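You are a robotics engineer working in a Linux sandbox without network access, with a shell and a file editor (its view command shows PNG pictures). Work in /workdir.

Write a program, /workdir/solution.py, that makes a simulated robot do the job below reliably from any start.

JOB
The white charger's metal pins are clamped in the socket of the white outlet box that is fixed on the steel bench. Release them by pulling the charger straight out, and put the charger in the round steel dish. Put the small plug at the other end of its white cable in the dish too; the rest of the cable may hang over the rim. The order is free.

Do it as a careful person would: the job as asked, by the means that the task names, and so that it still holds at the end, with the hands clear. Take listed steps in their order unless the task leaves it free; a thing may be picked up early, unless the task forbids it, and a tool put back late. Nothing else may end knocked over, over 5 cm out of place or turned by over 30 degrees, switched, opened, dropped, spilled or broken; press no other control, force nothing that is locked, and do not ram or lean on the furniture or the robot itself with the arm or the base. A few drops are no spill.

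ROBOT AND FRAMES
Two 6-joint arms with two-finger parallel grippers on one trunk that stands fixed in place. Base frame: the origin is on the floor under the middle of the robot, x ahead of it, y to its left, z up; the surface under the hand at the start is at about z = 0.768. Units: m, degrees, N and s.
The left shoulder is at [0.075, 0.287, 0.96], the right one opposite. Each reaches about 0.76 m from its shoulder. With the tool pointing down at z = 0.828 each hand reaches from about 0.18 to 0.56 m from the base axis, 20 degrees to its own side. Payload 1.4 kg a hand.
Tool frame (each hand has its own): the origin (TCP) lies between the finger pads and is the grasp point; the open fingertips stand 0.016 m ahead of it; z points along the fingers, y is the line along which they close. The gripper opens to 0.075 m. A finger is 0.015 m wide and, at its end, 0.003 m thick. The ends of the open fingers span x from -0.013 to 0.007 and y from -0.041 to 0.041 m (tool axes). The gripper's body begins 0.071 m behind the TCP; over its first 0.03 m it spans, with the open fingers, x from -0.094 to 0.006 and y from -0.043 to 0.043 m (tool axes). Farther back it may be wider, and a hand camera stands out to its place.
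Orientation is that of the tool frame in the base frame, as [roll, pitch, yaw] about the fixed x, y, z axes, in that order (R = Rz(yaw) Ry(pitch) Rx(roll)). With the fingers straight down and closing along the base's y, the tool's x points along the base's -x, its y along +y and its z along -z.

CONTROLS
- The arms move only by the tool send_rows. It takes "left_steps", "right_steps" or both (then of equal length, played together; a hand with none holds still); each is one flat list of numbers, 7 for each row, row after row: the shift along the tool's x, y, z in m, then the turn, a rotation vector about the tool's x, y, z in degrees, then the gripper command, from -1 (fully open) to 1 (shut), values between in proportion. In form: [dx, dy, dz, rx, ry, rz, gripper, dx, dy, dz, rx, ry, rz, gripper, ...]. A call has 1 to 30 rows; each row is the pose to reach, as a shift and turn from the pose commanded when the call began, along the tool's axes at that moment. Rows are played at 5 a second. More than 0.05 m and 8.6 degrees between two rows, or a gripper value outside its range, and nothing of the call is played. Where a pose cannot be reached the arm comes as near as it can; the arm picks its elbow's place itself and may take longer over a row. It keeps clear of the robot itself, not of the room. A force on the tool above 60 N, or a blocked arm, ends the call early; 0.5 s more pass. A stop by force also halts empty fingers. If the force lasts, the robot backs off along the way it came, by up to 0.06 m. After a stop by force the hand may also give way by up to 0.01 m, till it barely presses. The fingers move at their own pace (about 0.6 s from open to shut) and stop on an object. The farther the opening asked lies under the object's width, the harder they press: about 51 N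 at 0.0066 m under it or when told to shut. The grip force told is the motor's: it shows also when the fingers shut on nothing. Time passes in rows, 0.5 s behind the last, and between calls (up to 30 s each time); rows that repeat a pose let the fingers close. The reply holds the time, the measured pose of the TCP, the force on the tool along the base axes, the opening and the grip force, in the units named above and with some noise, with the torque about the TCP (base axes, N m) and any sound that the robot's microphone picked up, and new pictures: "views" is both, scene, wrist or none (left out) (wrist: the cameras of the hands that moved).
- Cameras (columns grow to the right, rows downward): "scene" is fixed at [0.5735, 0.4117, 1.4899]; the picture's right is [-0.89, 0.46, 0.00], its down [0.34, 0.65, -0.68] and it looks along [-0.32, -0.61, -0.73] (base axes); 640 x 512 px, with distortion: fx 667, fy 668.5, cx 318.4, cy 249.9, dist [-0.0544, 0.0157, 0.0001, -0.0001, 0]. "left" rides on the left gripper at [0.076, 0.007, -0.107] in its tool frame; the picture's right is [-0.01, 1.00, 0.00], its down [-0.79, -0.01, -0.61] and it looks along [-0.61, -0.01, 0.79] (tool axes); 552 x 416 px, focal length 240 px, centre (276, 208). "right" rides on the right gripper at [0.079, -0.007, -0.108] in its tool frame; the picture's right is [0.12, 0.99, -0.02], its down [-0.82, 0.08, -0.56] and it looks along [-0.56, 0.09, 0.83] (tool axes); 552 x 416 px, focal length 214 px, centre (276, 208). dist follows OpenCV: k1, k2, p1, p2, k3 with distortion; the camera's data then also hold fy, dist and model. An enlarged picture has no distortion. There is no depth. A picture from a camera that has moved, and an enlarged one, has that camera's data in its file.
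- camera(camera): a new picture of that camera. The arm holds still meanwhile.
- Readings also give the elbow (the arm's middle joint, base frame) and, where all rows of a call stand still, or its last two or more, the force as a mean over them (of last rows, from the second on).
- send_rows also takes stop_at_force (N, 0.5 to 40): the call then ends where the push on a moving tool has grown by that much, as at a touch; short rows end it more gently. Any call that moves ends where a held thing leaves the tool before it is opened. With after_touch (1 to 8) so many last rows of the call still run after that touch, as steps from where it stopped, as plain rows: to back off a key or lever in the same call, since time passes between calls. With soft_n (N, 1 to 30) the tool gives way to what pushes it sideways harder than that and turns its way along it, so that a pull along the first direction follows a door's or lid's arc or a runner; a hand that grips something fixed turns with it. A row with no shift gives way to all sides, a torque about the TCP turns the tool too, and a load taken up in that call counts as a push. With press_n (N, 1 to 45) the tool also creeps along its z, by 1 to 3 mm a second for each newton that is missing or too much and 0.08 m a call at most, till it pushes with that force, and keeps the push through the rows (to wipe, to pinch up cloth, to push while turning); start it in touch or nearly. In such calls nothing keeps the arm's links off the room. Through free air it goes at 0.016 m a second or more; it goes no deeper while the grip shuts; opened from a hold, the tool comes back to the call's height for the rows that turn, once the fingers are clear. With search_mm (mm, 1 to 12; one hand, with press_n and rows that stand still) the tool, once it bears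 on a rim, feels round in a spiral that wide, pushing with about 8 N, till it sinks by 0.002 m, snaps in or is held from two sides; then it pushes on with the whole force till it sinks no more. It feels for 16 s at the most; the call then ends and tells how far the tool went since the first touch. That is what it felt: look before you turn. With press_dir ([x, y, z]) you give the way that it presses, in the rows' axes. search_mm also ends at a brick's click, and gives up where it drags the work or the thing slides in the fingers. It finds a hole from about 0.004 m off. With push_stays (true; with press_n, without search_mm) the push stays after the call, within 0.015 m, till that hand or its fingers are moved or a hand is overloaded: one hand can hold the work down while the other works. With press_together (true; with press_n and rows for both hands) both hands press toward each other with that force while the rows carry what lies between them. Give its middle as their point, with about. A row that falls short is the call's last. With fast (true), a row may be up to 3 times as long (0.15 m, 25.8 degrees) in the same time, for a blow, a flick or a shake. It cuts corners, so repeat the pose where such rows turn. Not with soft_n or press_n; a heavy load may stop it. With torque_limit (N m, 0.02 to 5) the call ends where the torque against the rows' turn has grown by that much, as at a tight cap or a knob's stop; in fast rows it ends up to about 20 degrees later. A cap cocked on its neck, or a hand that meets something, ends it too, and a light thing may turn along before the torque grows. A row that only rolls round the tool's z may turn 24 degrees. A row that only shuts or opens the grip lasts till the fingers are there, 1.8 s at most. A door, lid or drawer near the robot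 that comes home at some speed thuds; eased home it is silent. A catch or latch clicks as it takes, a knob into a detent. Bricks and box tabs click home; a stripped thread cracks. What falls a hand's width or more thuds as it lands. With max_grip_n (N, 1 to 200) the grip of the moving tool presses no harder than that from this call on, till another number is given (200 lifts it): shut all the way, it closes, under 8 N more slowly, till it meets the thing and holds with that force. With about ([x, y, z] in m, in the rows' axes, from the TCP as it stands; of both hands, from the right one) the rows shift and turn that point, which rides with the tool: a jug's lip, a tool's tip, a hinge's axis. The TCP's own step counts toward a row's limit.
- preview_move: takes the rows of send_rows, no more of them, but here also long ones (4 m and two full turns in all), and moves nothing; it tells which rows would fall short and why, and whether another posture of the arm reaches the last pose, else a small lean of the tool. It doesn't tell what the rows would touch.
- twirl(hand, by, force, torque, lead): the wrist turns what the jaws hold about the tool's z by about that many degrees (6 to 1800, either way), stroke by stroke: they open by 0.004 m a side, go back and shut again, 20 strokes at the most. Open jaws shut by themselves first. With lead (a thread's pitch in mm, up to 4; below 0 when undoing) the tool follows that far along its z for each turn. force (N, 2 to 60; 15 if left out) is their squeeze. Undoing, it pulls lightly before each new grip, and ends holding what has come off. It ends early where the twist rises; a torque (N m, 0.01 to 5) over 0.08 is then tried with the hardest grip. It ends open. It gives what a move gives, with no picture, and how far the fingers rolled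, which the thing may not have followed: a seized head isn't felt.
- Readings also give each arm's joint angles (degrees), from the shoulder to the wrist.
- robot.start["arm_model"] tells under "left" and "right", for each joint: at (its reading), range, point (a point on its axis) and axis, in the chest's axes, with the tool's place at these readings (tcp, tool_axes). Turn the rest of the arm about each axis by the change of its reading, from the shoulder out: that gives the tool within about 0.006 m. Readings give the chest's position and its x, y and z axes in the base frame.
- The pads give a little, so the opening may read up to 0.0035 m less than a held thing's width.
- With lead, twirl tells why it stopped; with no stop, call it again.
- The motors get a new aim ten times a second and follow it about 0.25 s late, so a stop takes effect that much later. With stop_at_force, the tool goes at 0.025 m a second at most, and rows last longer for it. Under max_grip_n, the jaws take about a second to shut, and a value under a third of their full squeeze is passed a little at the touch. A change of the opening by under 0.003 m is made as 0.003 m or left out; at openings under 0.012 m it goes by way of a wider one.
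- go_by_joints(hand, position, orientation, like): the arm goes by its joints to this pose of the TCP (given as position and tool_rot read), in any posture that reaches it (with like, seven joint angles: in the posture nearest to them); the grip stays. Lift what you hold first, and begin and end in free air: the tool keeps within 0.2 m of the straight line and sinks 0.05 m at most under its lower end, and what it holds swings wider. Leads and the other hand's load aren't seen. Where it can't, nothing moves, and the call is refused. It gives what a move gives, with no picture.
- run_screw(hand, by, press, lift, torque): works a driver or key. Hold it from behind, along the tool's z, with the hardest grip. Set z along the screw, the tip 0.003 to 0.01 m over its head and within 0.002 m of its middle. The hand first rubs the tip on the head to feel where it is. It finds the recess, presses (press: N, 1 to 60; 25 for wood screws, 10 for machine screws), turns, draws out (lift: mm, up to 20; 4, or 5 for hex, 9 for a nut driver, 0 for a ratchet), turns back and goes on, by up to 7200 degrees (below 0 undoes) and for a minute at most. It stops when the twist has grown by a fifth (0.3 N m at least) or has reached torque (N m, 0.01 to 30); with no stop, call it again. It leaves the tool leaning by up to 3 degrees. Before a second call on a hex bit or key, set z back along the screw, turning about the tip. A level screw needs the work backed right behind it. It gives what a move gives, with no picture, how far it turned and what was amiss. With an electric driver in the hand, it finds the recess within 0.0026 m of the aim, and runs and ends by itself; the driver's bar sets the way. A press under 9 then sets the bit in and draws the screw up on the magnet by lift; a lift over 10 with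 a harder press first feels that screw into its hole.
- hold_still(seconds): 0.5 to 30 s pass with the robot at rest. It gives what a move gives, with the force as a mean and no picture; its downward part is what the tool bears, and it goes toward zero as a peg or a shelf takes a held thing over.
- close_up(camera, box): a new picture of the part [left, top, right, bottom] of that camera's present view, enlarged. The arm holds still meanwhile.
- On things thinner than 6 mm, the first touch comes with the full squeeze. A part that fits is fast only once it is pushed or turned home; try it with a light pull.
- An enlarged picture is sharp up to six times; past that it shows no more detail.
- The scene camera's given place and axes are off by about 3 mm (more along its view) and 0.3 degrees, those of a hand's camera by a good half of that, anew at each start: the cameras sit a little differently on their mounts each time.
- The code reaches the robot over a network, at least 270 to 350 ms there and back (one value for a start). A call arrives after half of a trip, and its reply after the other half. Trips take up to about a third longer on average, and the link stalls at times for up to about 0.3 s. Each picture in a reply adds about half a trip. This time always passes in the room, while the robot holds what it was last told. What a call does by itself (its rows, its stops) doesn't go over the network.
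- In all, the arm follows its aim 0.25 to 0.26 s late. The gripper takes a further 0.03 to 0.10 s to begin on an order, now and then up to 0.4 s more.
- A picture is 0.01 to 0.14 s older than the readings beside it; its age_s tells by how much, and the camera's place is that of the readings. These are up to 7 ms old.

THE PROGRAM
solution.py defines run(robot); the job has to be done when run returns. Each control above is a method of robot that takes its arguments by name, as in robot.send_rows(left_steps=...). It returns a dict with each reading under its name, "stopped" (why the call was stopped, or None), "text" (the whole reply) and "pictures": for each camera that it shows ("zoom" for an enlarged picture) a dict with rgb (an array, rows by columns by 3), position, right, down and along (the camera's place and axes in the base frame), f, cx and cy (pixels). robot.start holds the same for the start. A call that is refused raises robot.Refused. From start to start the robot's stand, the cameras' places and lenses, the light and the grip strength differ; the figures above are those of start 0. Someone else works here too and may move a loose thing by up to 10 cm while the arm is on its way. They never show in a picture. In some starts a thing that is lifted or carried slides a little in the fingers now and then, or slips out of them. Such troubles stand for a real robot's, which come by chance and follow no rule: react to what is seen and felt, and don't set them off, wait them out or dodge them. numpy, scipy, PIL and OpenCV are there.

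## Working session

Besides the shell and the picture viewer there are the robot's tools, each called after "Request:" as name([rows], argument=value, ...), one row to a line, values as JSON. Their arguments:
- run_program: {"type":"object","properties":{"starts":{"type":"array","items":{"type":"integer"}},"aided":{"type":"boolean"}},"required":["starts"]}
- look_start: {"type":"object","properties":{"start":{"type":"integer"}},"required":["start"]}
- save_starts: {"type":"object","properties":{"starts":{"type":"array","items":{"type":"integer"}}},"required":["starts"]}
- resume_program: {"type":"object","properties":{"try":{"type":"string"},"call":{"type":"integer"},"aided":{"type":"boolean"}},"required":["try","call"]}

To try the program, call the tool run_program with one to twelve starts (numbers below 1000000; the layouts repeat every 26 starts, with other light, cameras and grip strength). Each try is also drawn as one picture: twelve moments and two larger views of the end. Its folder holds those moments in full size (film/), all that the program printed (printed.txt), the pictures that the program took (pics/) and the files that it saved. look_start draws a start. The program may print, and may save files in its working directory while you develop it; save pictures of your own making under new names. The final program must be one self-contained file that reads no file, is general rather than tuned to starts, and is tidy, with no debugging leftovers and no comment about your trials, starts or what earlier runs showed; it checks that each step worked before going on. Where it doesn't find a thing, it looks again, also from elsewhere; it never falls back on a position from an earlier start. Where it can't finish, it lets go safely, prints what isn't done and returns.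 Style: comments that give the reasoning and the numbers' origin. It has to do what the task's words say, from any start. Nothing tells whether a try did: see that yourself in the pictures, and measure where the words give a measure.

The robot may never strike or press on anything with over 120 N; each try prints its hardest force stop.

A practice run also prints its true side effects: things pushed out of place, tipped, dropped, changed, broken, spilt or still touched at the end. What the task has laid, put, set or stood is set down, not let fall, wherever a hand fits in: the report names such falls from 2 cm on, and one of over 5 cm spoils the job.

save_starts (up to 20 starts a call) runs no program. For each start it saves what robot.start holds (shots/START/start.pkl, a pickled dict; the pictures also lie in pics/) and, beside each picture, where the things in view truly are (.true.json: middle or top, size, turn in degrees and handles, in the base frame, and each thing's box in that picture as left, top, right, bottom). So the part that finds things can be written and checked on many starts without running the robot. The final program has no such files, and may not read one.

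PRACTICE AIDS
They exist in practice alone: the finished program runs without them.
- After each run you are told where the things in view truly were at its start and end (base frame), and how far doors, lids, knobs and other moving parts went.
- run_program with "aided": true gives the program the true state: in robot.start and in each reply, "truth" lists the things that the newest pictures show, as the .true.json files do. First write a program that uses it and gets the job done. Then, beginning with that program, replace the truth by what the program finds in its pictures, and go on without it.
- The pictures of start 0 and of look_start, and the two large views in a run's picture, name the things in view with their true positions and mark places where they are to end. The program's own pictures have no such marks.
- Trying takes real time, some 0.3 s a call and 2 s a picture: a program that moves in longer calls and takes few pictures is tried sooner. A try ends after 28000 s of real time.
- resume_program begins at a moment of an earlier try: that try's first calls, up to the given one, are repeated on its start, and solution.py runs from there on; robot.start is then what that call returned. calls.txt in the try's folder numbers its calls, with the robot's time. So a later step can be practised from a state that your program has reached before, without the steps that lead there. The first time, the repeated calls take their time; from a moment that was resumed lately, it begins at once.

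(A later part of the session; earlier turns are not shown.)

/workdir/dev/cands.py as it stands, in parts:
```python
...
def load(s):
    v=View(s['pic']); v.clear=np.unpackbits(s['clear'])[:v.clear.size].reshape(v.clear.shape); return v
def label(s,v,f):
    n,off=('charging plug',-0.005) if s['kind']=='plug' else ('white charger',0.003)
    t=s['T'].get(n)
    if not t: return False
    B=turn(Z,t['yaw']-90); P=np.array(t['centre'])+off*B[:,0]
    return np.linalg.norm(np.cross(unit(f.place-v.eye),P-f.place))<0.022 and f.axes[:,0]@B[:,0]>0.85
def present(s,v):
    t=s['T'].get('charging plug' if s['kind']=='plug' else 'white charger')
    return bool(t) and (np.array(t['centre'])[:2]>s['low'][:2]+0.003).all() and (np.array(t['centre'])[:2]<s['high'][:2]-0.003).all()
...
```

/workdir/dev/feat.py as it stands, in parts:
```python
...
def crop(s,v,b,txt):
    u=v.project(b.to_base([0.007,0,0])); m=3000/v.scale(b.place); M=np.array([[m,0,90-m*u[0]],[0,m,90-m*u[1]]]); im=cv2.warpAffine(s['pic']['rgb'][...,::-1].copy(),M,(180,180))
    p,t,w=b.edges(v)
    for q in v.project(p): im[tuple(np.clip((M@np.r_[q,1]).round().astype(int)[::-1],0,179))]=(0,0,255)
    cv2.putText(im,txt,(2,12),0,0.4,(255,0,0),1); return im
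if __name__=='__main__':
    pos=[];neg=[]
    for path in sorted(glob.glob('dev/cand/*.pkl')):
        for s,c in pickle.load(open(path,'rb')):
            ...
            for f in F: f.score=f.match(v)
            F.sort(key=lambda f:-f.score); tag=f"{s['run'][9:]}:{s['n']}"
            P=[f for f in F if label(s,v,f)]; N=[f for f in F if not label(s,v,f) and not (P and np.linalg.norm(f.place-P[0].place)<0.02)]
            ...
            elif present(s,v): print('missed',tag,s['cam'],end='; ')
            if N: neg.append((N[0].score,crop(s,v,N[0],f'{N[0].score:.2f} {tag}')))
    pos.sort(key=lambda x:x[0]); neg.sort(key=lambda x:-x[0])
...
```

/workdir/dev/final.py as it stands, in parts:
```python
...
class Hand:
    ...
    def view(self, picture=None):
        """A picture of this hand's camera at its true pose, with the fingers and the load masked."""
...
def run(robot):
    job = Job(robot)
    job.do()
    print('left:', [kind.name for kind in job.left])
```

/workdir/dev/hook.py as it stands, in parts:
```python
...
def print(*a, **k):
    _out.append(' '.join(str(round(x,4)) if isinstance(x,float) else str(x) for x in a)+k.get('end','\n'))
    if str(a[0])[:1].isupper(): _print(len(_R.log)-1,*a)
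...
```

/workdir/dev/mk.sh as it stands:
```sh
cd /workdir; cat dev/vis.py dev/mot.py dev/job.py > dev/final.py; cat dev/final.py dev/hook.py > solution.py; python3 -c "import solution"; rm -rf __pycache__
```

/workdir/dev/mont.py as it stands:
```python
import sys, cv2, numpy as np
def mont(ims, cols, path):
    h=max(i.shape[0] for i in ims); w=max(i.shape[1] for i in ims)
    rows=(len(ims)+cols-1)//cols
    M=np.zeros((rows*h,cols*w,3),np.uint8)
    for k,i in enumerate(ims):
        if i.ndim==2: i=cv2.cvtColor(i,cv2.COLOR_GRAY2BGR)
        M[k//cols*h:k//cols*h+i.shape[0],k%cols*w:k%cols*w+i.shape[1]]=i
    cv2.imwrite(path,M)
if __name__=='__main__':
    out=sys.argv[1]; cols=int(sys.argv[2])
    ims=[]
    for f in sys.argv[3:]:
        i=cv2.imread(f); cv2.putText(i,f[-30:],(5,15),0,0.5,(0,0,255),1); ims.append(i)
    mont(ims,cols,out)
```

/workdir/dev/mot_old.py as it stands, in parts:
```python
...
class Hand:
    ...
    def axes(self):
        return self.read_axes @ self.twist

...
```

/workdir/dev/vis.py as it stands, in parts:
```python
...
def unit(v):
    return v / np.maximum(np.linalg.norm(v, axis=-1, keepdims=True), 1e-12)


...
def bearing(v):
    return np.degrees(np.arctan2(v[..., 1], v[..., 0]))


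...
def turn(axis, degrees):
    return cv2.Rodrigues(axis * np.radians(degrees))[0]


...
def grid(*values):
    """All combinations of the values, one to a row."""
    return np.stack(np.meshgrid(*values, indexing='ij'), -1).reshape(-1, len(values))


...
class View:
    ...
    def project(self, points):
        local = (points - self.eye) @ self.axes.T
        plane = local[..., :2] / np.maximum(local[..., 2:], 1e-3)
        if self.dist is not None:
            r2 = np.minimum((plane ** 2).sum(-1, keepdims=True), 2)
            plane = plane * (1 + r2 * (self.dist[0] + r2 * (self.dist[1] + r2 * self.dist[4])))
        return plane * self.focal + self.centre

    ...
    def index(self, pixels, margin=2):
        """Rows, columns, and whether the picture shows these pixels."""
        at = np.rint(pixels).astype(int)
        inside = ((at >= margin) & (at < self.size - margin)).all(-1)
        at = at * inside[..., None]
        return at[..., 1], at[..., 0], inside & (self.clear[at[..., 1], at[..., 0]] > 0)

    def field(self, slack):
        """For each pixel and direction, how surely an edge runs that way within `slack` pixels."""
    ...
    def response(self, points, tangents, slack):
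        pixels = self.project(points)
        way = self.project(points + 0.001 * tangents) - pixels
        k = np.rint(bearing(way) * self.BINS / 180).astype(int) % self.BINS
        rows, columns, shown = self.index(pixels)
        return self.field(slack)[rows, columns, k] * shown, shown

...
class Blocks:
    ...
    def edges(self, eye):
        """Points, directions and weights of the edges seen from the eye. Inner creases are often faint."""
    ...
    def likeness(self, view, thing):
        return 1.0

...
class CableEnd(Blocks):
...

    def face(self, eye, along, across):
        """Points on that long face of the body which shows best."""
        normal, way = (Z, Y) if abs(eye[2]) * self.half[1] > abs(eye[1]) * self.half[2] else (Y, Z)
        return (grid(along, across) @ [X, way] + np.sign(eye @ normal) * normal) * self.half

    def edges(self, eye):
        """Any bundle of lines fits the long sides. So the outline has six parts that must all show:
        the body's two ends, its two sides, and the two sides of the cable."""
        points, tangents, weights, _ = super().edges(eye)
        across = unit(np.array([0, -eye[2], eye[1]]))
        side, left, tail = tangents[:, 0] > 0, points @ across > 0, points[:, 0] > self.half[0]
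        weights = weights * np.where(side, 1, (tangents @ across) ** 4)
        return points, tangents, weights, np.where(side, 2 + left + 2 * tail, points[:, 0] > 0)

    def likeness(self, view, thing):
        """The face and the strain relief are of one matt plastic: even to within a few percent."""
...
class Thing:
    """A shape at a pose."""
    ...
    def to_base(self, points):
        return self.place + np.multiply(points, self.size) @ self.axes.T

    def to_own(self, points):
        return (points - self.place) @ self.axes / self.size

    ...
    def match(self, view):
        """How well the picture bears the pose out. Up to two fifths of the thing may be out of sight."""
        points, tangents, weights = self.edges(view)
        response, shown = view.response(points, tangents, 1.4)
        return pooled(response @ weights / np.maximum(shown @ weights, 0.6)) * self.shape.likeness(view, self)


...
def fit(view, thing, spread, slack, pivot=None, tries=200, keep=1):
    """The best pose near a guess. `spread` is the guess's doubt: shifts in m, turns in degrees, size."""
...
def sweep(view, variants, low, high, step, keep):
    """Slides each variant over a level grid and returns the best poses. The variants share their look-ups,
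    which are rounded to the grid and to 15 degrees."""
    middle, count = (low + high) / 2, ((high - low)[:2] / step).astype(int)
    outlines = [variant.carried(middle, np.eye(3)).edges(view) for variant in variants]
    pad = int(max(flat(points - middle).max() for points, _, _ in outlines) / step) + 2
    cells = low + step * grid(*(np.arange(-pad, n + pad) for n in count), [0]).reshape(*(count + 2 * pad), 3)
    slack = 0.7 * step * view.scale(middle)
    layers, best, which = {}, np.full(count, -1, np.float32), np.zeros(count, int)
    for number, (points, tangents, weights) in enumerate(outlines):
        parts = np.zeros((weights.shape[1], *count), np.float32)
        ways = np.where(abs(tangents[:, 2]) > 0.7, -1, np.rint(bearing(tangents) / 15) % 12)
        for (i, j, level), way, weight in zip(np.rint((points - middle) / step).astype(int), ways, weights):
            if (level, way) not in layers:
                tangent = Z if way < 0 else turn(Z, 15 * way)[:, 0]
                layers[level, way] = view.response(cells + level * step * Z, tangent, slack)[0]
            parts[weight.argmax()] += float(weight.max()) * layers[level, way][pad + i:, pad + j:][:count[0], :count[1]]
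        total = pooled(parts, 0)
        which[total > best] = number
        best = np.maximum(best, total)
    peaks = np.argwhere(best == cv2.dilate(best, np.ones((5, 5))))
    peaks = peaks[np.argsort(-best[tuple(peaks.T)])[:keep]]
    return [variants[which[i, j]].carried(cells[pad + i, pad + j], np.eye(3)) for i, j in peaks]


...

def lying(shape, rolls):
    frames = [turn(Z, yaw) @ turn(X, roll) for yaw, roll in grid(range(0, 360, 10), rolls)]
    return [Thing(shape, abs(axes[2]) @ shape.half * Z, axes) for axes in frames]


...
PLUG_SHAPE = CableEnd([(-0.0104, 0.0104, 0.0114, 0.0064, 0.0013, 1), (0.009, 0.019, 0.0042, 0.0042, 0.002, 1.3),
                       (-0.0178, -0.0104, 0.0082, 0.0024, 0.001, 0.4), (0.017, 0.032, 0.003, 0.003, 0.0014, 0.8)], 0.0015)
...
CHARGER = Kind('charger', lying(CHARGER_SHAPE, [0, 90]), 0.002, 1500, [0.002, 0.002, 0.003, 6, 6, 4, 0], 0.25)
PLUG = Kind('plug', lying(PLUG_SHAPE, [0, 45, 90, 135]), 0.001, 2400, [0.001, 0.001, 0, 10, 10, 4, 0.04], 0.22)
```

View /workdir/dev/m0.png

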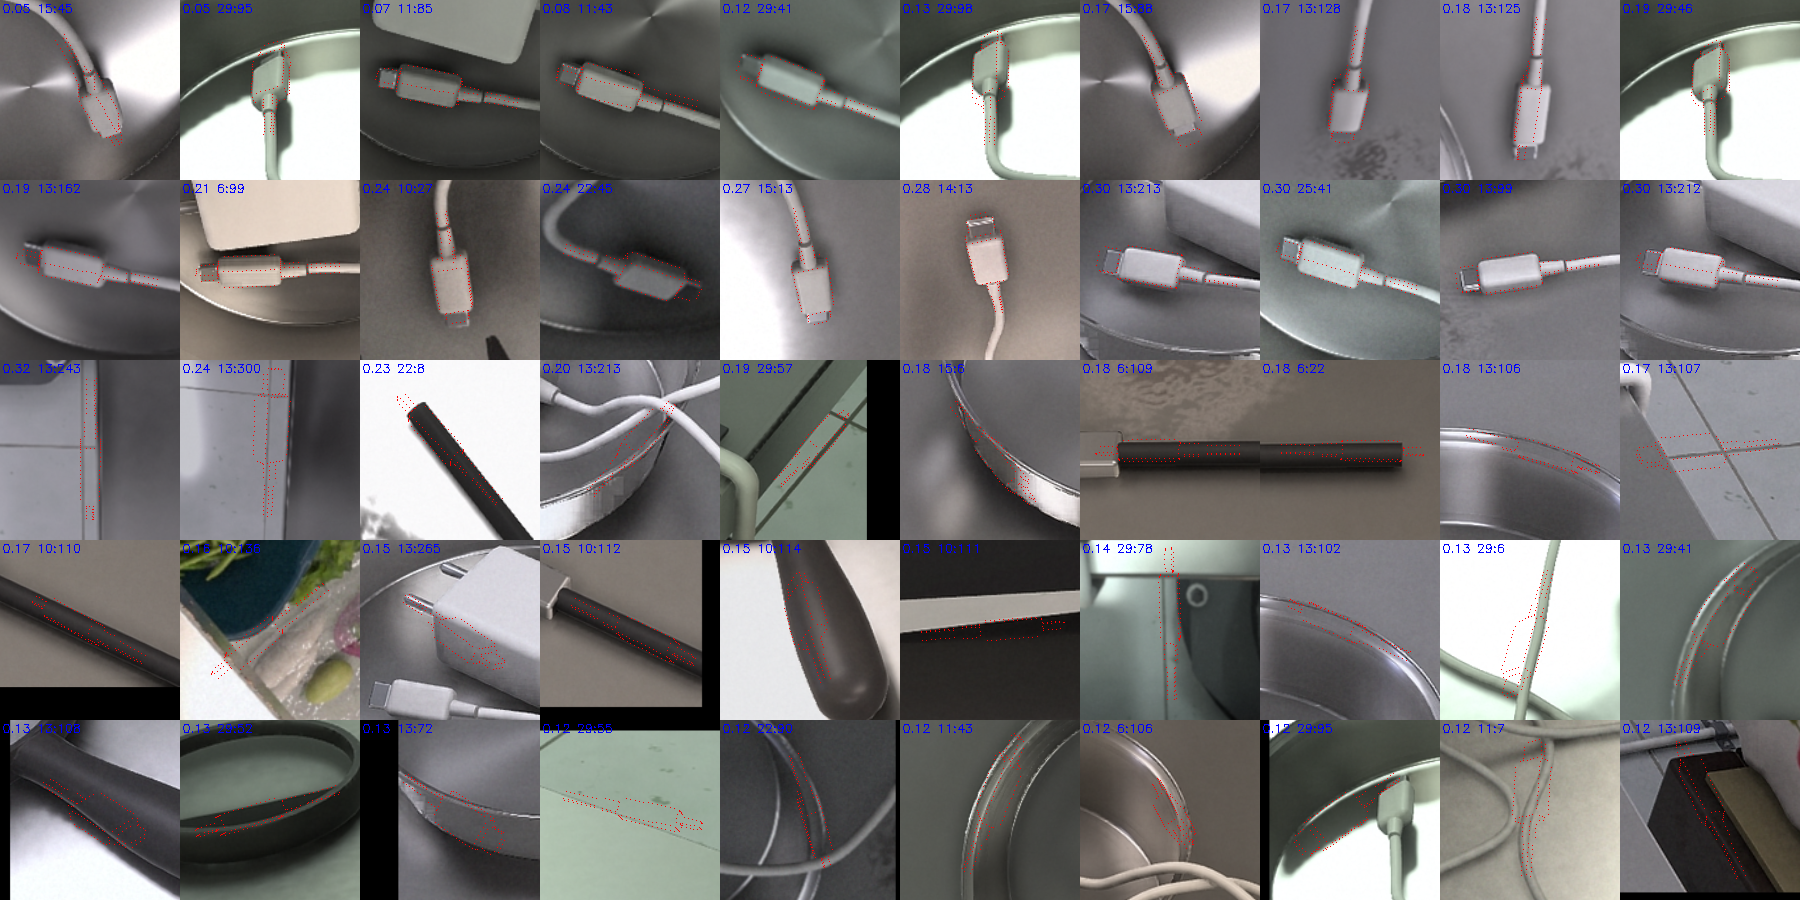

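```bash
cd /workdir && cat > dev/t7.py <<'E'
import sys; sys.path.insert(0,'dev')
from feat import *
ims=[]
for path in sorted(glob.glob('dev/cand/*.pkl')):
    for s,c in pickle.load(open(path,'rb')):
        v=load(s); F=[Thing(PLUG_SHAPE,*x) for x in c]; F=[f for f in F if label(s,v,f)]
        if not F: continue
        f=max(F,key=lambda f:f.match(v))
        if f.match(v)>0.25: continue
        g=fit(v,f,[.001,.001,0,15,15,5,.06],.0007,tries=3000,keep=20)
        tag=f"{s['run'][9:]}:{s['n']}"
        for h in (f,g):
            p,t,w=h.edges(v); r,sh=v.response(p,t,1.4)
            print(tag,round(h.match(v),2),r@w,'like',round(h.shape.likeness(v,h),2),'faint',round(v.faint,1),round(h.size,2), Rotation.from_matrix(h.axes).as_euler('ZYX',degrees=True))
        ims.append(cv2.resize(crop(s,v,g,tag),None,fx=1.6,fy=1.6))
        e=(np.clip(v.field(1.4).max(2),0,1)*255).astype(np.uint8); s2={'pic':{'rgb':np.dstack([e]*3)}}
        ims.append(cv2.resize(crop(s2,v,g,tag),None,fx=1.6,fy=1.6))
mont(ims[:24],6,'dev/m0.png')
E
OMP_NUM_THREADS=1 python3 dev/t7.py
```

```text
10:27 0.24 [0.27 0.21 0.55 0.46 0.32 0.19] like 0.77 faint 3.0 1.0 [156.47 -15.6    6.28]
10:27 0.31 [0.48 0.09 0.48 0.44 0.47 0.32] like 0.9 faint 3.0 1.05 [157.84  -3.72   5.09]
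11:43 0.08 [0.33 0.07 0.3  0.36 0.22 0.31] like 0.32 faint 1.8 1.0 [87.48  1.47 33.  ]
11:43 0.4 [0.38 0.22 0.46 0.65 0.5  0.41] like 0.96 faint 1.8 0.97 [81.5   0.56 32.01]
11:85 0.07 [0.4  0.13 0.62 0.4  0.32 0.57] like 0.18 faint 1.7 1.0 [ 91.82  -6.6  102.64]
11:85 0.41 [0.46 0.46 0.31 0.58 0.35 0.52] like 0.94 faint 1.7 0.95 [91.08  2.38 78.38]
13:125 0.18 [0.11 0.09 0.34 0.14 0.26 0.42] like 0.88 faint 1.8 1.0 [90.98 -1.92 72.18]
13:125 0.35 [0.64 0.35 0.29 0.15 0.43 0.6 ] like 0.93 faint 1.8 1.0 [92.23 -0.67 83.68]
13:128 0.17 [0.39 0.04 0.31 0.43 0.43 0.53] like 0.57 faint 2.2 1.0 [92.25  5.06 -8.65]
13:128 0.27 [0.5  0.06 0.38 0.59 0.45 0.54] like 0.74 faint 2.2 0.94 [92.18  5.8  -9.7 ]
13:162 0.19 [ 0.16 -0.13  0.57  0.38  0.47  0.35] like 0.79 faint 2.3 1.0 [51.58  2.09 32.34]
13:162 0.2 [ 0.2  -0.13  0.57  0.38  0.51  0.36] like 0.81 faint 2.3 0.99 [51.77  2.76 32.56]
15:45 0.05 [0.59 0.16 0.21 0.21 0.19 0.37] like 0.18 faint 2.2 1.0 [-178.2     1.28   80.85]
15:45 0.06 [0.67 0.25 0.21 0.22 0.2  0.37] like 0.19 faint 2.2 0.97 [-177.67    2.45   78.98]
15:88 0.17 [ 0.22 -0.03  0.39  0.53  0.4   0.52] like 0.65 faint 2.2 1.0 [175.76  -1.24   7.32]
15:88 0.28 [0.36 0.14 0.5  0.53 0.17 0.27] like 0.95 faint 2.2 1.01 [172.74 -16.88   1.94]
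22:45 0.24 [0.13 0.02 0.57 0.47 0.47 0.35] like 0.93 faint 3.0 1.0 [-73.17   1.77   8.86]
22:45 0.27 [0.14 0.05 0.57 0.52 0.47 0.36] like 0.93 faint 3.0 1.02 [-78.17  -2.67  10.06]
29:41 0.12 [0.23 0.01 0.59 0.21 0.56 0.51] like 0.46 faint 2.3 1.0 [ 91.38  -5.54 135.9 ]
29:41 0.18 [0.25 0.1  0.54 0.35 0.43 0.51] like 0.55 faint 2.3 0.95 [ 90.1   -6.41 154.99]
29:46 0.19 [ 0.59 -0.02  0.29  0.3   0.36  0.45] like 0.73 faint 2.1 1.0 [88.42  1.2  27.28]
29:46 0.34 [0.59 0.15 0.42 0.46 0.33 0.45] like 0.91 faint 2.1 0.97 [88.99 -6.81 22.16]
29:95 0.05 [0.52 0.09 0.4  0.32 0.35 0.46] like 0.17 faint 1.8 1.0 [88.19  1.64 14.01]
29:95 0.09 [0.59 0.2  0.32 0.27 0.35 0.52] like 0.27 faint 1.8 0.99 [87.34 10.97 15.99]
29:98 0.13 [ 0.5  -0.03  0.23  0.28  0.63  0.44] like 0.5 faint 1.6 1.0 [87.62 12.8  37.88]
29:98 0.2 [0.59 0.12 0.39 0.41 0.35 0.45] like 0.55 faint 1.6 0.99 [89.04 -4.21 20.83]
6:99 0.21 [ 0.07 -0.01  0.46  0.48  0.4   0.57] like 0.91 faint 2.7 1.0 [83.64  2.03 80.16]
6:99 0.32 [0.22 0.13 0.53 0.44 0.52 0.54] like 0.9 faint 2.7 0.94 [85.41  5.91 55.59]
```

View /workdir/dev/m0.png

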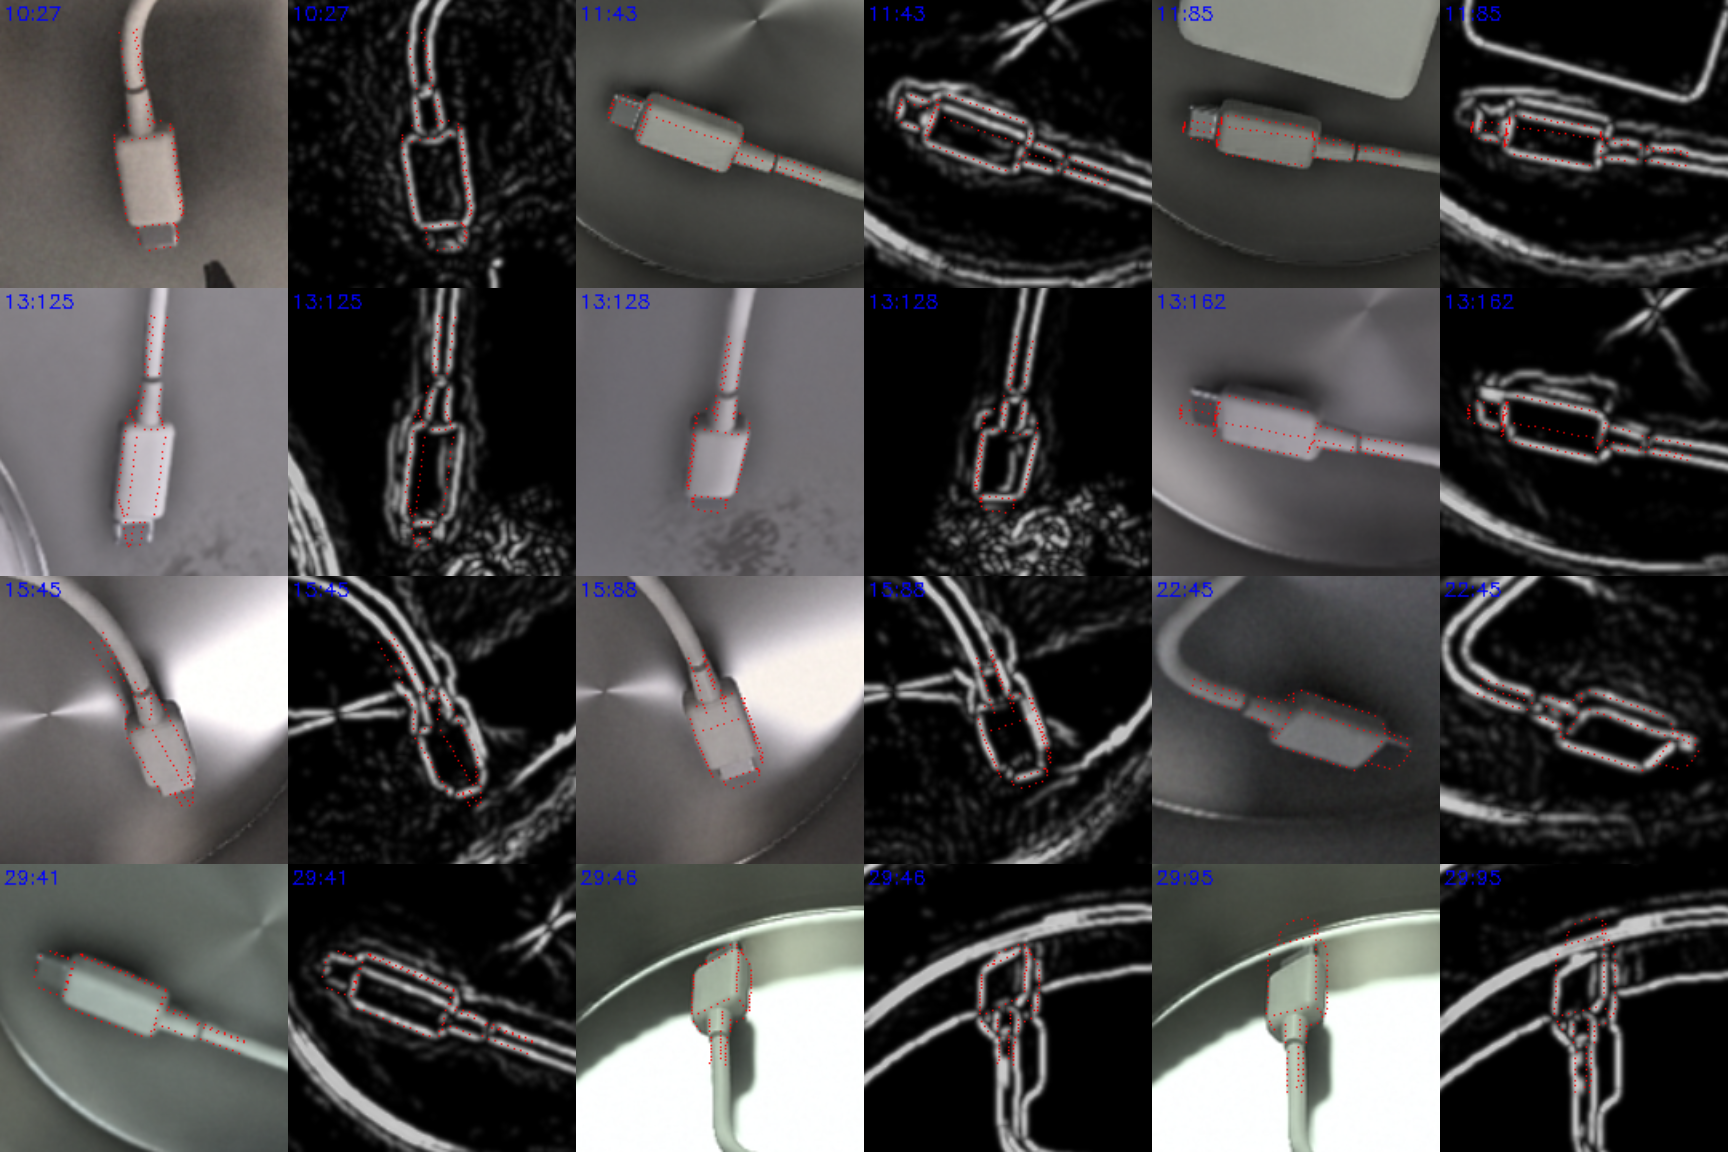

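```bash
cd /workdir && cat > dev/small.py <<'E'
import sys; sys.path.insert(0,'dev')
from feat import *
R=[]
for path in sorted(glob.glob('dev/cand/*.pkl')):
    for s,c in pickle.load(open(path,'rb')):
        v=load(s); F=[Thing(PLUG_SHAPE,*x) for x in c]
        if present(s,v) or any(label(s,v,f) for f in F) or max([f.match(v) for f in F]+[0])>0.125: R.append(s)
print(len(R)); pickle.dump(R,open('dev/small.pkl','wb'))
E
export OMP_NUM_THREADS=1; python3 dev/small.py
python3 - <<'E'
s=open('dev/vis.py').read()
s=s.replace('''        weights = weights * np.where(side, 1, (tangents @ across) ** 4)
''','''        face = self.face(eye, [0], [0])[0]
        hind = (abs(points[:, 0]) < self.half[0] + 1e-6) & (points @ face < 0)
        weights = np.where(hind, 0.25, np.where(points[:, 0] < -self.half[0], weights, np.maximum(weights, 1))) * np.where(side, 1, (tangents @ across) ** 4)
''')
s=s.replace('''def lying(shape, rolls):
    frames = [turn(Z, yaw) @ turn(X, roll) for yaw, roll in grid(range(0, 360, 10), rolls)]
''','''def lying(shape, rolls, pitches=(0,)):
    frames = Rotation.from_euler('ZYX', grid(range(0, 360, 10), pitches, rolls), degrees=True).as_matrix()
''').replace("lying(PLUG_SHAPE, [0, 45, 90, 135])","lying(PLUG_SHAPE, range(-60, 91, 30), [0, -20])")
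s=s.replace('''    outlines = [variant''','''    variants = [variant for variant in variants if variant.shape.telling(variant.to_own(view.eye - middle))]
    outlines = [variant''')
s=s.replace('''    def face(self''','''    def telling(self, eye):
        return abs(unit(eye[1:])) @ self.half[:0:-1] > 0.9 * self.half[1]

    def face(self''')
open('dev/vis.py','w').write(s)
E
cat > dev/ev.py <<'E'
import sys; sys.path.insert(0,'dev')
from feat import *
from multiprocessing import Pool
S=pickle.load(open('dev/small.pkl','rb'))
def one(i):
    s=S[i]; v=load(s); t=time.time()
    c=sweep(v,PLUG.variants,s['low'],s['high'],PLUG.step,5); t1=time.time()
    F=[fit(v,x,PLUG.spread,0.7*PLUG.step,tries=1500,keep=6) for x in c]
    return [(f.place,f.axes,f.size,f.score) for f in F],t1-t,time.time()-t1
def report(R):
    pos=[];neg=[]
    for s,(c,*_) in zip(S,R):
        v=load(s); F=[Thing(PLUG_SHAPE,*x) for x in c]; rank=[i for i,f in enumerate(F) if label(s,v,f)]
        F.sort(key=lambda f:-f.score); tag=f"{s['run'][9:]}:{s['n']}"
        P=[f for f in F if label(s,v,f)]; N=[f for f in F if not label(s,v,f) and not (P and np.linalg.norm(f.place-P[0].place)<0.02 and P[0].score>f.score)]
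        if P: pos.append((P[0].score,crop(s,v,P[0],f'{P[0].score:.2f} {tag} #{rank[0]}')))
        elif present(s,v): print('missed',tag,s['cam'],end='; ')
        if N: neg.append((N[0].score,crop(s,v,N[0],f'{N[0].score:.2f} {tag}')))
    pos.sort(key=lambda x:x[0]); neg.sort(key=lambda x:-x[0])
    print('\n',np.array([p[0] for p in pos])); print(np.array([p[0] for p in neg[:30]])); print(np.mean([r[1:] for r in R],0))
    mont([p[1] for p in pos[:20]+neg[:10]],10,'dev/m0.png')
if __name__=='__main__':
    with Pool(2) as p: R=p.map(one,range(len(S)),1)
    pickle.dump(R,open('dev/ev.pkl','wb')); report(R)
E
time python3 dev/ev.py
```

```text
85
missed 25:13 right; missed 10:56 left; missed 10:96 left; missed 10:103 scene; missed 10:104 scene; missed 10:169 scene; missed 13:125 left; missed 13:162 left; missed 13:205 left; missed 14:84 right; missed 15:45 left; missed 15:88 left; missed 22:90 right; missed 29:41 right; missed 29:46 scene; missed 29:47 scene; missed 6:59 left; missed 6:99 left; 
 [0.02 0.08 0.16 0.21 0.22 0.26 0.26 0.34 0.35 0.35 0.35 0.37 0.38 0.38 0.38 0.38 0.39 0.39 0.4  0.4  0.4  0.41 0.41 0.42 0.42 0.42 0.43 0.43 0.44 0.44 0.45 0.46 0.47 0.47 0.47 0.48 0.48 0.48 0.49
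 0.5  0.5  0.5  0.51 0.51 0.51 0.51 0.52 0.52 0.53 0.57 0.6  0.63]
[0.39 0.34 0.27 0.24 0.24 0.24 0.23 0.19 0.18 0.17 0.17 0.15 0.15 0.13 0.13 0.13 0.12 0.12 0.12 0.12 0.11 0.11 0.11 0.11 0.11 0.11 0.11 0.11 0.1  0.1 ]
[3.53 0.48]
real	2m53.690s
user	5m34.197s
sys	0m5.766s
```

View /workdir/dev/m0.png

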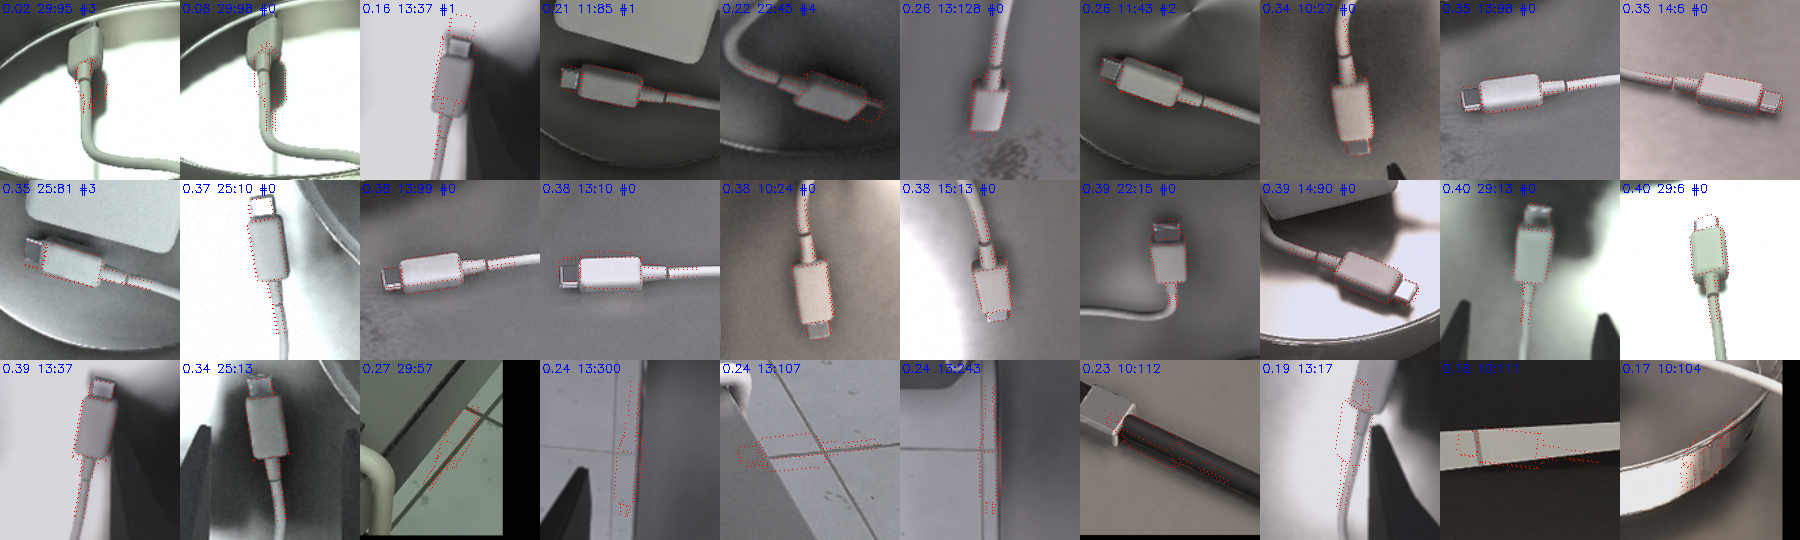

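```bash
cd /workdir && export OMP_NUM_THREADS=1; python3 - <<'E'
s=open('dev/vis.py').read()
s=s.replace('''        ways = np.where(abs(tangents[:, 2]) > 0.7, -1, np.rint(bearing(tangents) / 15) % 12)
''','''        level_way = np.cross(np.cross(tangents, view.eye - middle), Z)  # looks the same from the camera
        ways = np.rint(bearing(level_way) / 15) % 12
''').replace('''                tangent = Z if way < 0 else turn(Z, 15 * way)[:, 0]
                layers[level, way] = view.response(cells + level * step * Z, tangent, slack)[0]
''','''                layers[level, way] = view.response(cells + level * step * Z, turn(Z, 15 * way)[:, 0], slack)[0]
''')
open('dev/vis.py','w').write(s)
c=open('dev/cands.py').read().replace("<0.022","<0.028"); open('dev/cands.py','w').write(c)
E
time python3 dev/ev.py
```

```text
missed 25:13 right; missed 10:96 left; missed 10:103 scene; missed 10:104 scene; missed 10:169 scene; missed 13:205 left; missed 14:84 right; missed 15:45 left; missed 22:90 right; 
 [0.06 0.15 0.15 0.19 0.2  0.22 0.23 0.25 0.26 0.26 0.27 0.28 0.3  0.32 0.33 0.34 0.35 0.35 0.35 0.37 0.37 0.38 0.38 0.38 0.38 0.39 0.39 0.4  0.4  0.41 0.41 0.41 0.42 0.43 0.43 0.43 0.44 0.44 0.45
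 0.45 0.47 0.47 0.47 0.47 0.48 0.48 0.48 0.5  0.5  0.5  0.51 0.51 0.51 0.51 0.51 0.52 0.52 0.53 0.55 0.6  0.63]
[0.47 0.34 0.29 0.27 0.24 0.24 0.23 0.22 0.18 0.18 0.16 0.16 0.15 0.15 0.14 0.13 0.13 0.12 0.12 0.12 0.12 0.12 0.11 0.11 0.11 0.11 0.11 0.11 0.11 0.1 ]
[3.68 0.48]
real	3m1.398s
user	5m45.392s
sys	0m6.466s
```

View /workdir/dev/m0.png

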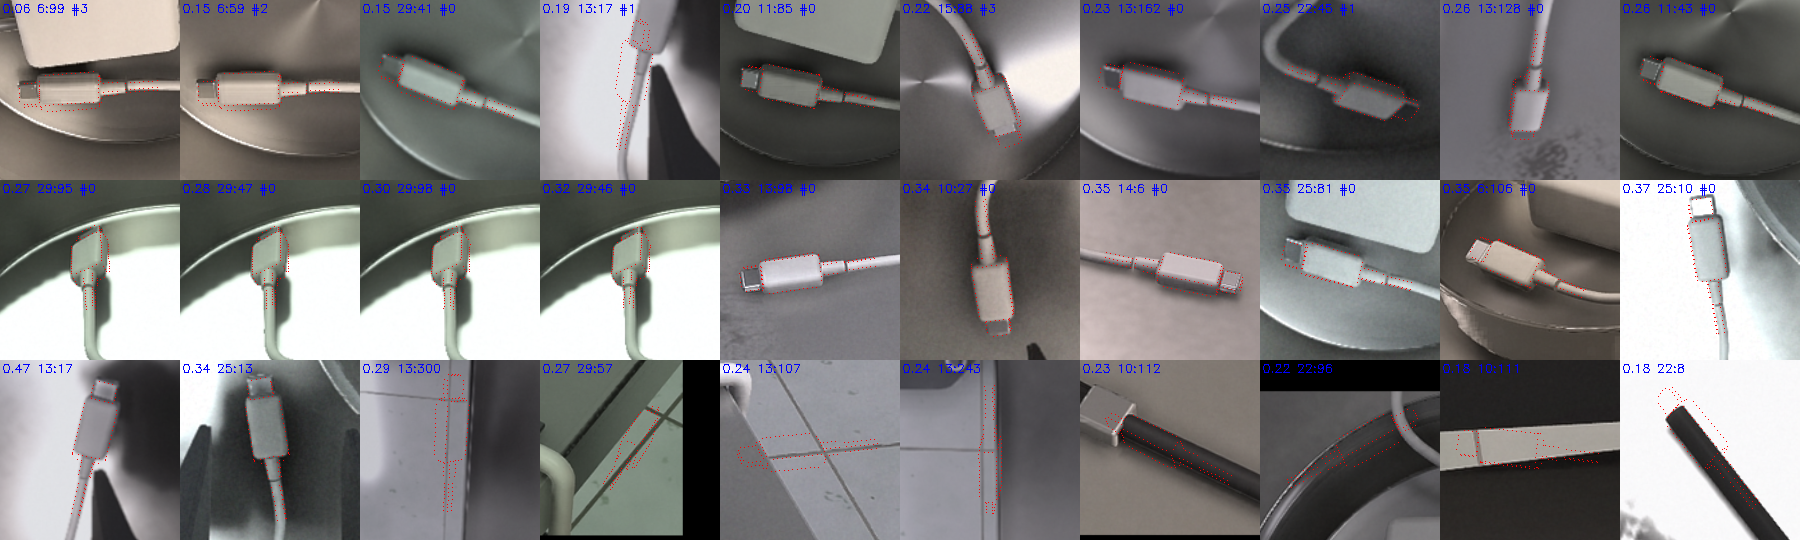

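```bash
cd /workdir && export OMP_NUM_THREADS=1; cat > dev/t7.py <<'E'
import sys; sys.path.insert(0,'dev')
from ev import *
R=pickle.load(open('dev/ev.pkl','rb')); rows=[]
for s,(c,*_) in zip(S,R):
    v=load(s); F=sorted([Thing(PLUG_SHAPE,*x) for x in c],key=lambda f:-f.score); tag=f"{s['run'][9:]}:{s['n']}"
    got=False
    for f in F:
        L=label(s,v,f) or (tag in('13:17','25:13') and f is F[0])
        if L and got or not L and f.score<0.13: continue
        got|=L
        if f.score>0.38 and L and s['cam']!='scene': continue
        eye=f.to_own(v.eye); sh=f.shape; ac=unit(np.array([0,-eye[2],eye[1]])); w=abs(ac)@sh.half
        def g(P): r,c_,_=v.index(v.project(f.to_base(P))); return np.median(v.grey[r,c_])
        face=g(sh.face(eye,[-.5,0,.5],[-.3,0,.3])); xs=np.linspace(-.7,.7,5)[:,None]*X*sh.half[0]
        out=[g(xs+k*(w+0.002)*ac)/face for k in(-1,1)]; shd=[g(xs*.5+1.8*sh.half[0]*X+k*w*ac)/face for k in(-1,1)]
        p,t,wt,part=sh.edges(eye); run=[]
        for k in (2,3):
            for d in (-1,1):
                q=p[(part==k)&(abs(p[:,0])<sh.half[0])&(wt>0.5)]+d*2.4*sh.half[0]*X
                run.append(v.response(f.to_base(q),f.axes[:,0],2)[0].mean() if len(q) else 0)
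        rows.append((L,f.score,tag,np.array(out),np.array(shd),np.array(run)))
for r in sorted(rows,key=lambda r:r[:2]): print(int(r[0]),round(r[1],2),*r[2:])
E
python3 dev/t7.py
```

```text
0 0.13 10:169 [0.87 1.01] [0.95 1.04] [-0.01  0.65 -0.02  0.02]
0 0.14 29:41 [1.14 0.75] [1.08 0.89] [0.37 0.04 0.4  0.69]
0 0.15 25:41 [0.98 0.93] [0.85 0.95] [0.11 0.43 0.   0.  ]
0 0.15 10:110 [0.96 0.65] [0.92 0.6 ] [0.2  0.36 0.07 0.57]
0 0.15 13:300 [0.98 0.61] [0.87 0.64] [0.   0.75 0.74 0.18]
0 0.15 13:243 [0.6  1.02] [0.75 0.99] [0.68 0.75 0.6  0.75]
0 0.15 29:57 [0.96 0.65] [0.98 0.99] [0.   0.62 0.24 0.06]
0 0.15 13:300 [0.66 1.03] [0.63 0.94] [0.67 0.38 0.29 0.55]
0 0.16 15:88 [1.31 0.71] [1.26 0.82] [0.28 0.46 0.04 0.76]
0 0.16 6:109 [0.89 0.99] [0.98 0.32] [0.31 0.21 0.14 0.36]
0 0.17 13:107 [1.01 0.98] [1.03 1.  ] [0.2  0.36 0.   0.  ]
0 0.17 10:112 [0.93 0.62] [0.94 0.45] [0.73 0.2  0.45 0.54]
0 0.18 22:8 [5.8  5.82] [5.79 3.24] [0.   0.75 0.   0.74]
0 0.18 10:111 [0.2  0.18] [0.98 0.21] [0.01 0.01 0.   0.25]
0 0.19 29:57 [1.   0.67] [1.04 0.84] [0.1  0.   0.22 0.76]
0 0.2 13:243 [0.46 1.  ] [0.62 1.05] [0.22 0.38 0.14 0.01]
0 0.2 13:107 [0.99 0.98] [0.97 0.98] [-0.    0.01 -0.    0.02]
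0 0.22 22:96 [0.61 1.44] [0.76 1.37] [0.07 0.42 0.06 0.04]
0 0.22 13:243 [0.42 1.  ] [0.51 1.04] [0.77 0.79 0.02 0.79]
0 0.23 13:300 [0.99 0.61] [1.   0.74] [-0.04  0.76  0.77  0.55]
0 0.23 10:112 [2.01 1.75] [1.33 1.42] [-0.    0.76  0.08  0.75]
0 0.23 13:243 [1.03 0.52] [1.   0.49] [0.8  0.74 0.63 0.74]
0 0.24 13:243 [1.03 0.5 ] [1.   0.39] [0.77 0.61 0.77 0.78]
0 0.24 13:107 [1.   1.01] [0.98 0.99] [0.01 0.02 0.   0.77]
0 0.27 29:57 [1.   0.62] [1.   1.02] [0.05 0.67 0.24 0.13]
0 0.29 13:300 [0.31 1.02] [0.75 1.03] [0.77 0.59 0.43 0.75]
1 0.06 6:99 [0.09 0.87] [0.34 0.42] [-0.11  0.11 -0.    0.02]
1 0.15 6:59 [0.25 0.81] [0.42 0.49] [-0.06  0.33 -0.04  0.01]
1 0.15 29:41 [0.25 0.55] [0.49 0.58] [-0.02  0.11 -0.04  0.07]
1 0.2 11:85 [0.25 0.38] [0.38 0.44] [-0.03  0.27 -0.01  0.04]
1 0.22 15:88 [0.61 1.4 ] [0.85 0.75] [-0.05  0.1  -0.08  0.21]
1 0.23 13:162 [0.3  0.58] [0.71 0.49] [ 0.04  0.11 -0.    0.  ]
1 0.25 22:45 [0.33 0.23] [0.5 0.4] [-0.01  0.02 -0.01  0.34]
1 0.26 13:128 [0.54 0.62] [0.6  0.66] [-0.04  0.02  0.13  0.02]
1 0.26 11:43 [0.29 0.39] [0.39 0.43] [ 0.02  0.25 -0.    0.1 ]
1 0.27 29:95 [1.48 0.35] [1.25 1.52] [-0.06  0.01 -0.09 -0.  ]
1 0.28 29:47 [1.46 0.36] [1.2  1.52] [-0.06  0.03 -0.1  -0.  ]
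1 0.3 29:98 [1.53 0.36] [0.74 1.53] [-0.07  0.18 -0.11 -0.  ]
1 0.32 29:46 [1.51 0.37] [0.65 1.52] [-0.06  0.16 -0.09 -0.  ]
1 0.33 13:98 [0.5  0.53] [0.51 0.53] [-0.01 -0.    0.03  0.07]
1 0.34 10:27 [0.37 0.37] [0.31 0.33] [-0.01  0.04 -0.01  0.01]
1 0.34 25:13 [0.26 0.29] [0.28 0.36] [-0.05  0.01 -0.05 -0.02]
1 0.35 14:6 [0.64 0.73] [0.8  0.78] [-0.01  0.28  0.02 -0.01]
1 0.35 25:81 [0.27 0.73] [0.61 0.66] [0.03 0.01 0.04 0.01]
1 0.35 6:106 [0.44 0.21] [0.6  0.33] [-0.09 -0.05 -0.01  0.06]
1 0.37 25:10 [1.05 1.27] [1.27 1.27] [0.08 0.01 0.   0.  ]
1 0.37 13:125 [0.5  0.57] [0.6  0.63] [-0.02  0.13  0.04  0.08]
1 0.38 13:99 [0.52 0.57] [0.53 0.55] [0.07 0.06 0.04 0.14]
1 0.38 13:10 [0.5  0.52] [0.52 0.5 ] [-0.    0.01  0.01  0.08]
1 0.38 10:24 [0.45 0.58] [0.52 0.6 ] [-0.01 -0.   -0.    0.04]
1 0.39 14:90 [0.39 0.52] [0.68 0.35] [-0.03  0.03 -0.04  0.  ]
1 0.4 29:6 [1.25 1.25] [1.25 1.25] [-0.   0.1  0.   0. ]
1 0.41 10:20 [0.42 0.46] [0.46 0.46] [-0.02 -0.    0.04 -0.02]
1 0.43 13:212 [0.5  0.34] [0.41 0.51] [-0.01  0.35  0.    0.14]
1 0.44 22:8 [0.39 1.29] [0.92 1.11] [-0.02  0.18 -0.02  0.01]
1 0.44 13:213 [0.49 0.3 ] [0.38 0.46] [-0.02  0.42 -0.    0.1 ]
1 0.45 13:72 [0.5  0.52] [0.52 0.5 ] [-0.    0.03 -0.01  0.08]
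1 0.45 13:32 [0.5  0.54] [0.52 0.5 ] [-0.    0.01 -0.    0.18]
1 0.47 6:22 [0.43 0.46] [0.44 0.46] [ 0.    0.02 -0.    0.39]
1 0.47 13:265 [0.52 0.37] [0.41 0.53] [-0.02  0.35 -0.02  0.1 ]
1 0.48 25:6 [0.56 0.6 ] [0.61 0.61] [0.01 0.04 0.1  0.09]
1 0.51 15:6 [0.43 0.46] [0.45 0.47] [-0.01  0.25  0.01  0.05]
1 0.51 11:7 [0.71 0.7 ] [0.81 0.89] [ 0.   -0.03 -0.01  0.66]
1 0.52 22:96 [0.44 1.11] [0.71 0.45] [-0.    0.08  0.08 -0.02]
1 0.55 11:92 [0.55 0.39] [1.1  0.96] [ 0.01 -0.01 -0.01  0.09]
1 0.6 11:48 [0.49 0.33] [1.08 0.82] [-0.   -0.   -0.01  0.24]
1 0.63 22:49 [0.39 0.94] [0.58 0.77] [-0.01 -0.01  0.04 -0.04]
```

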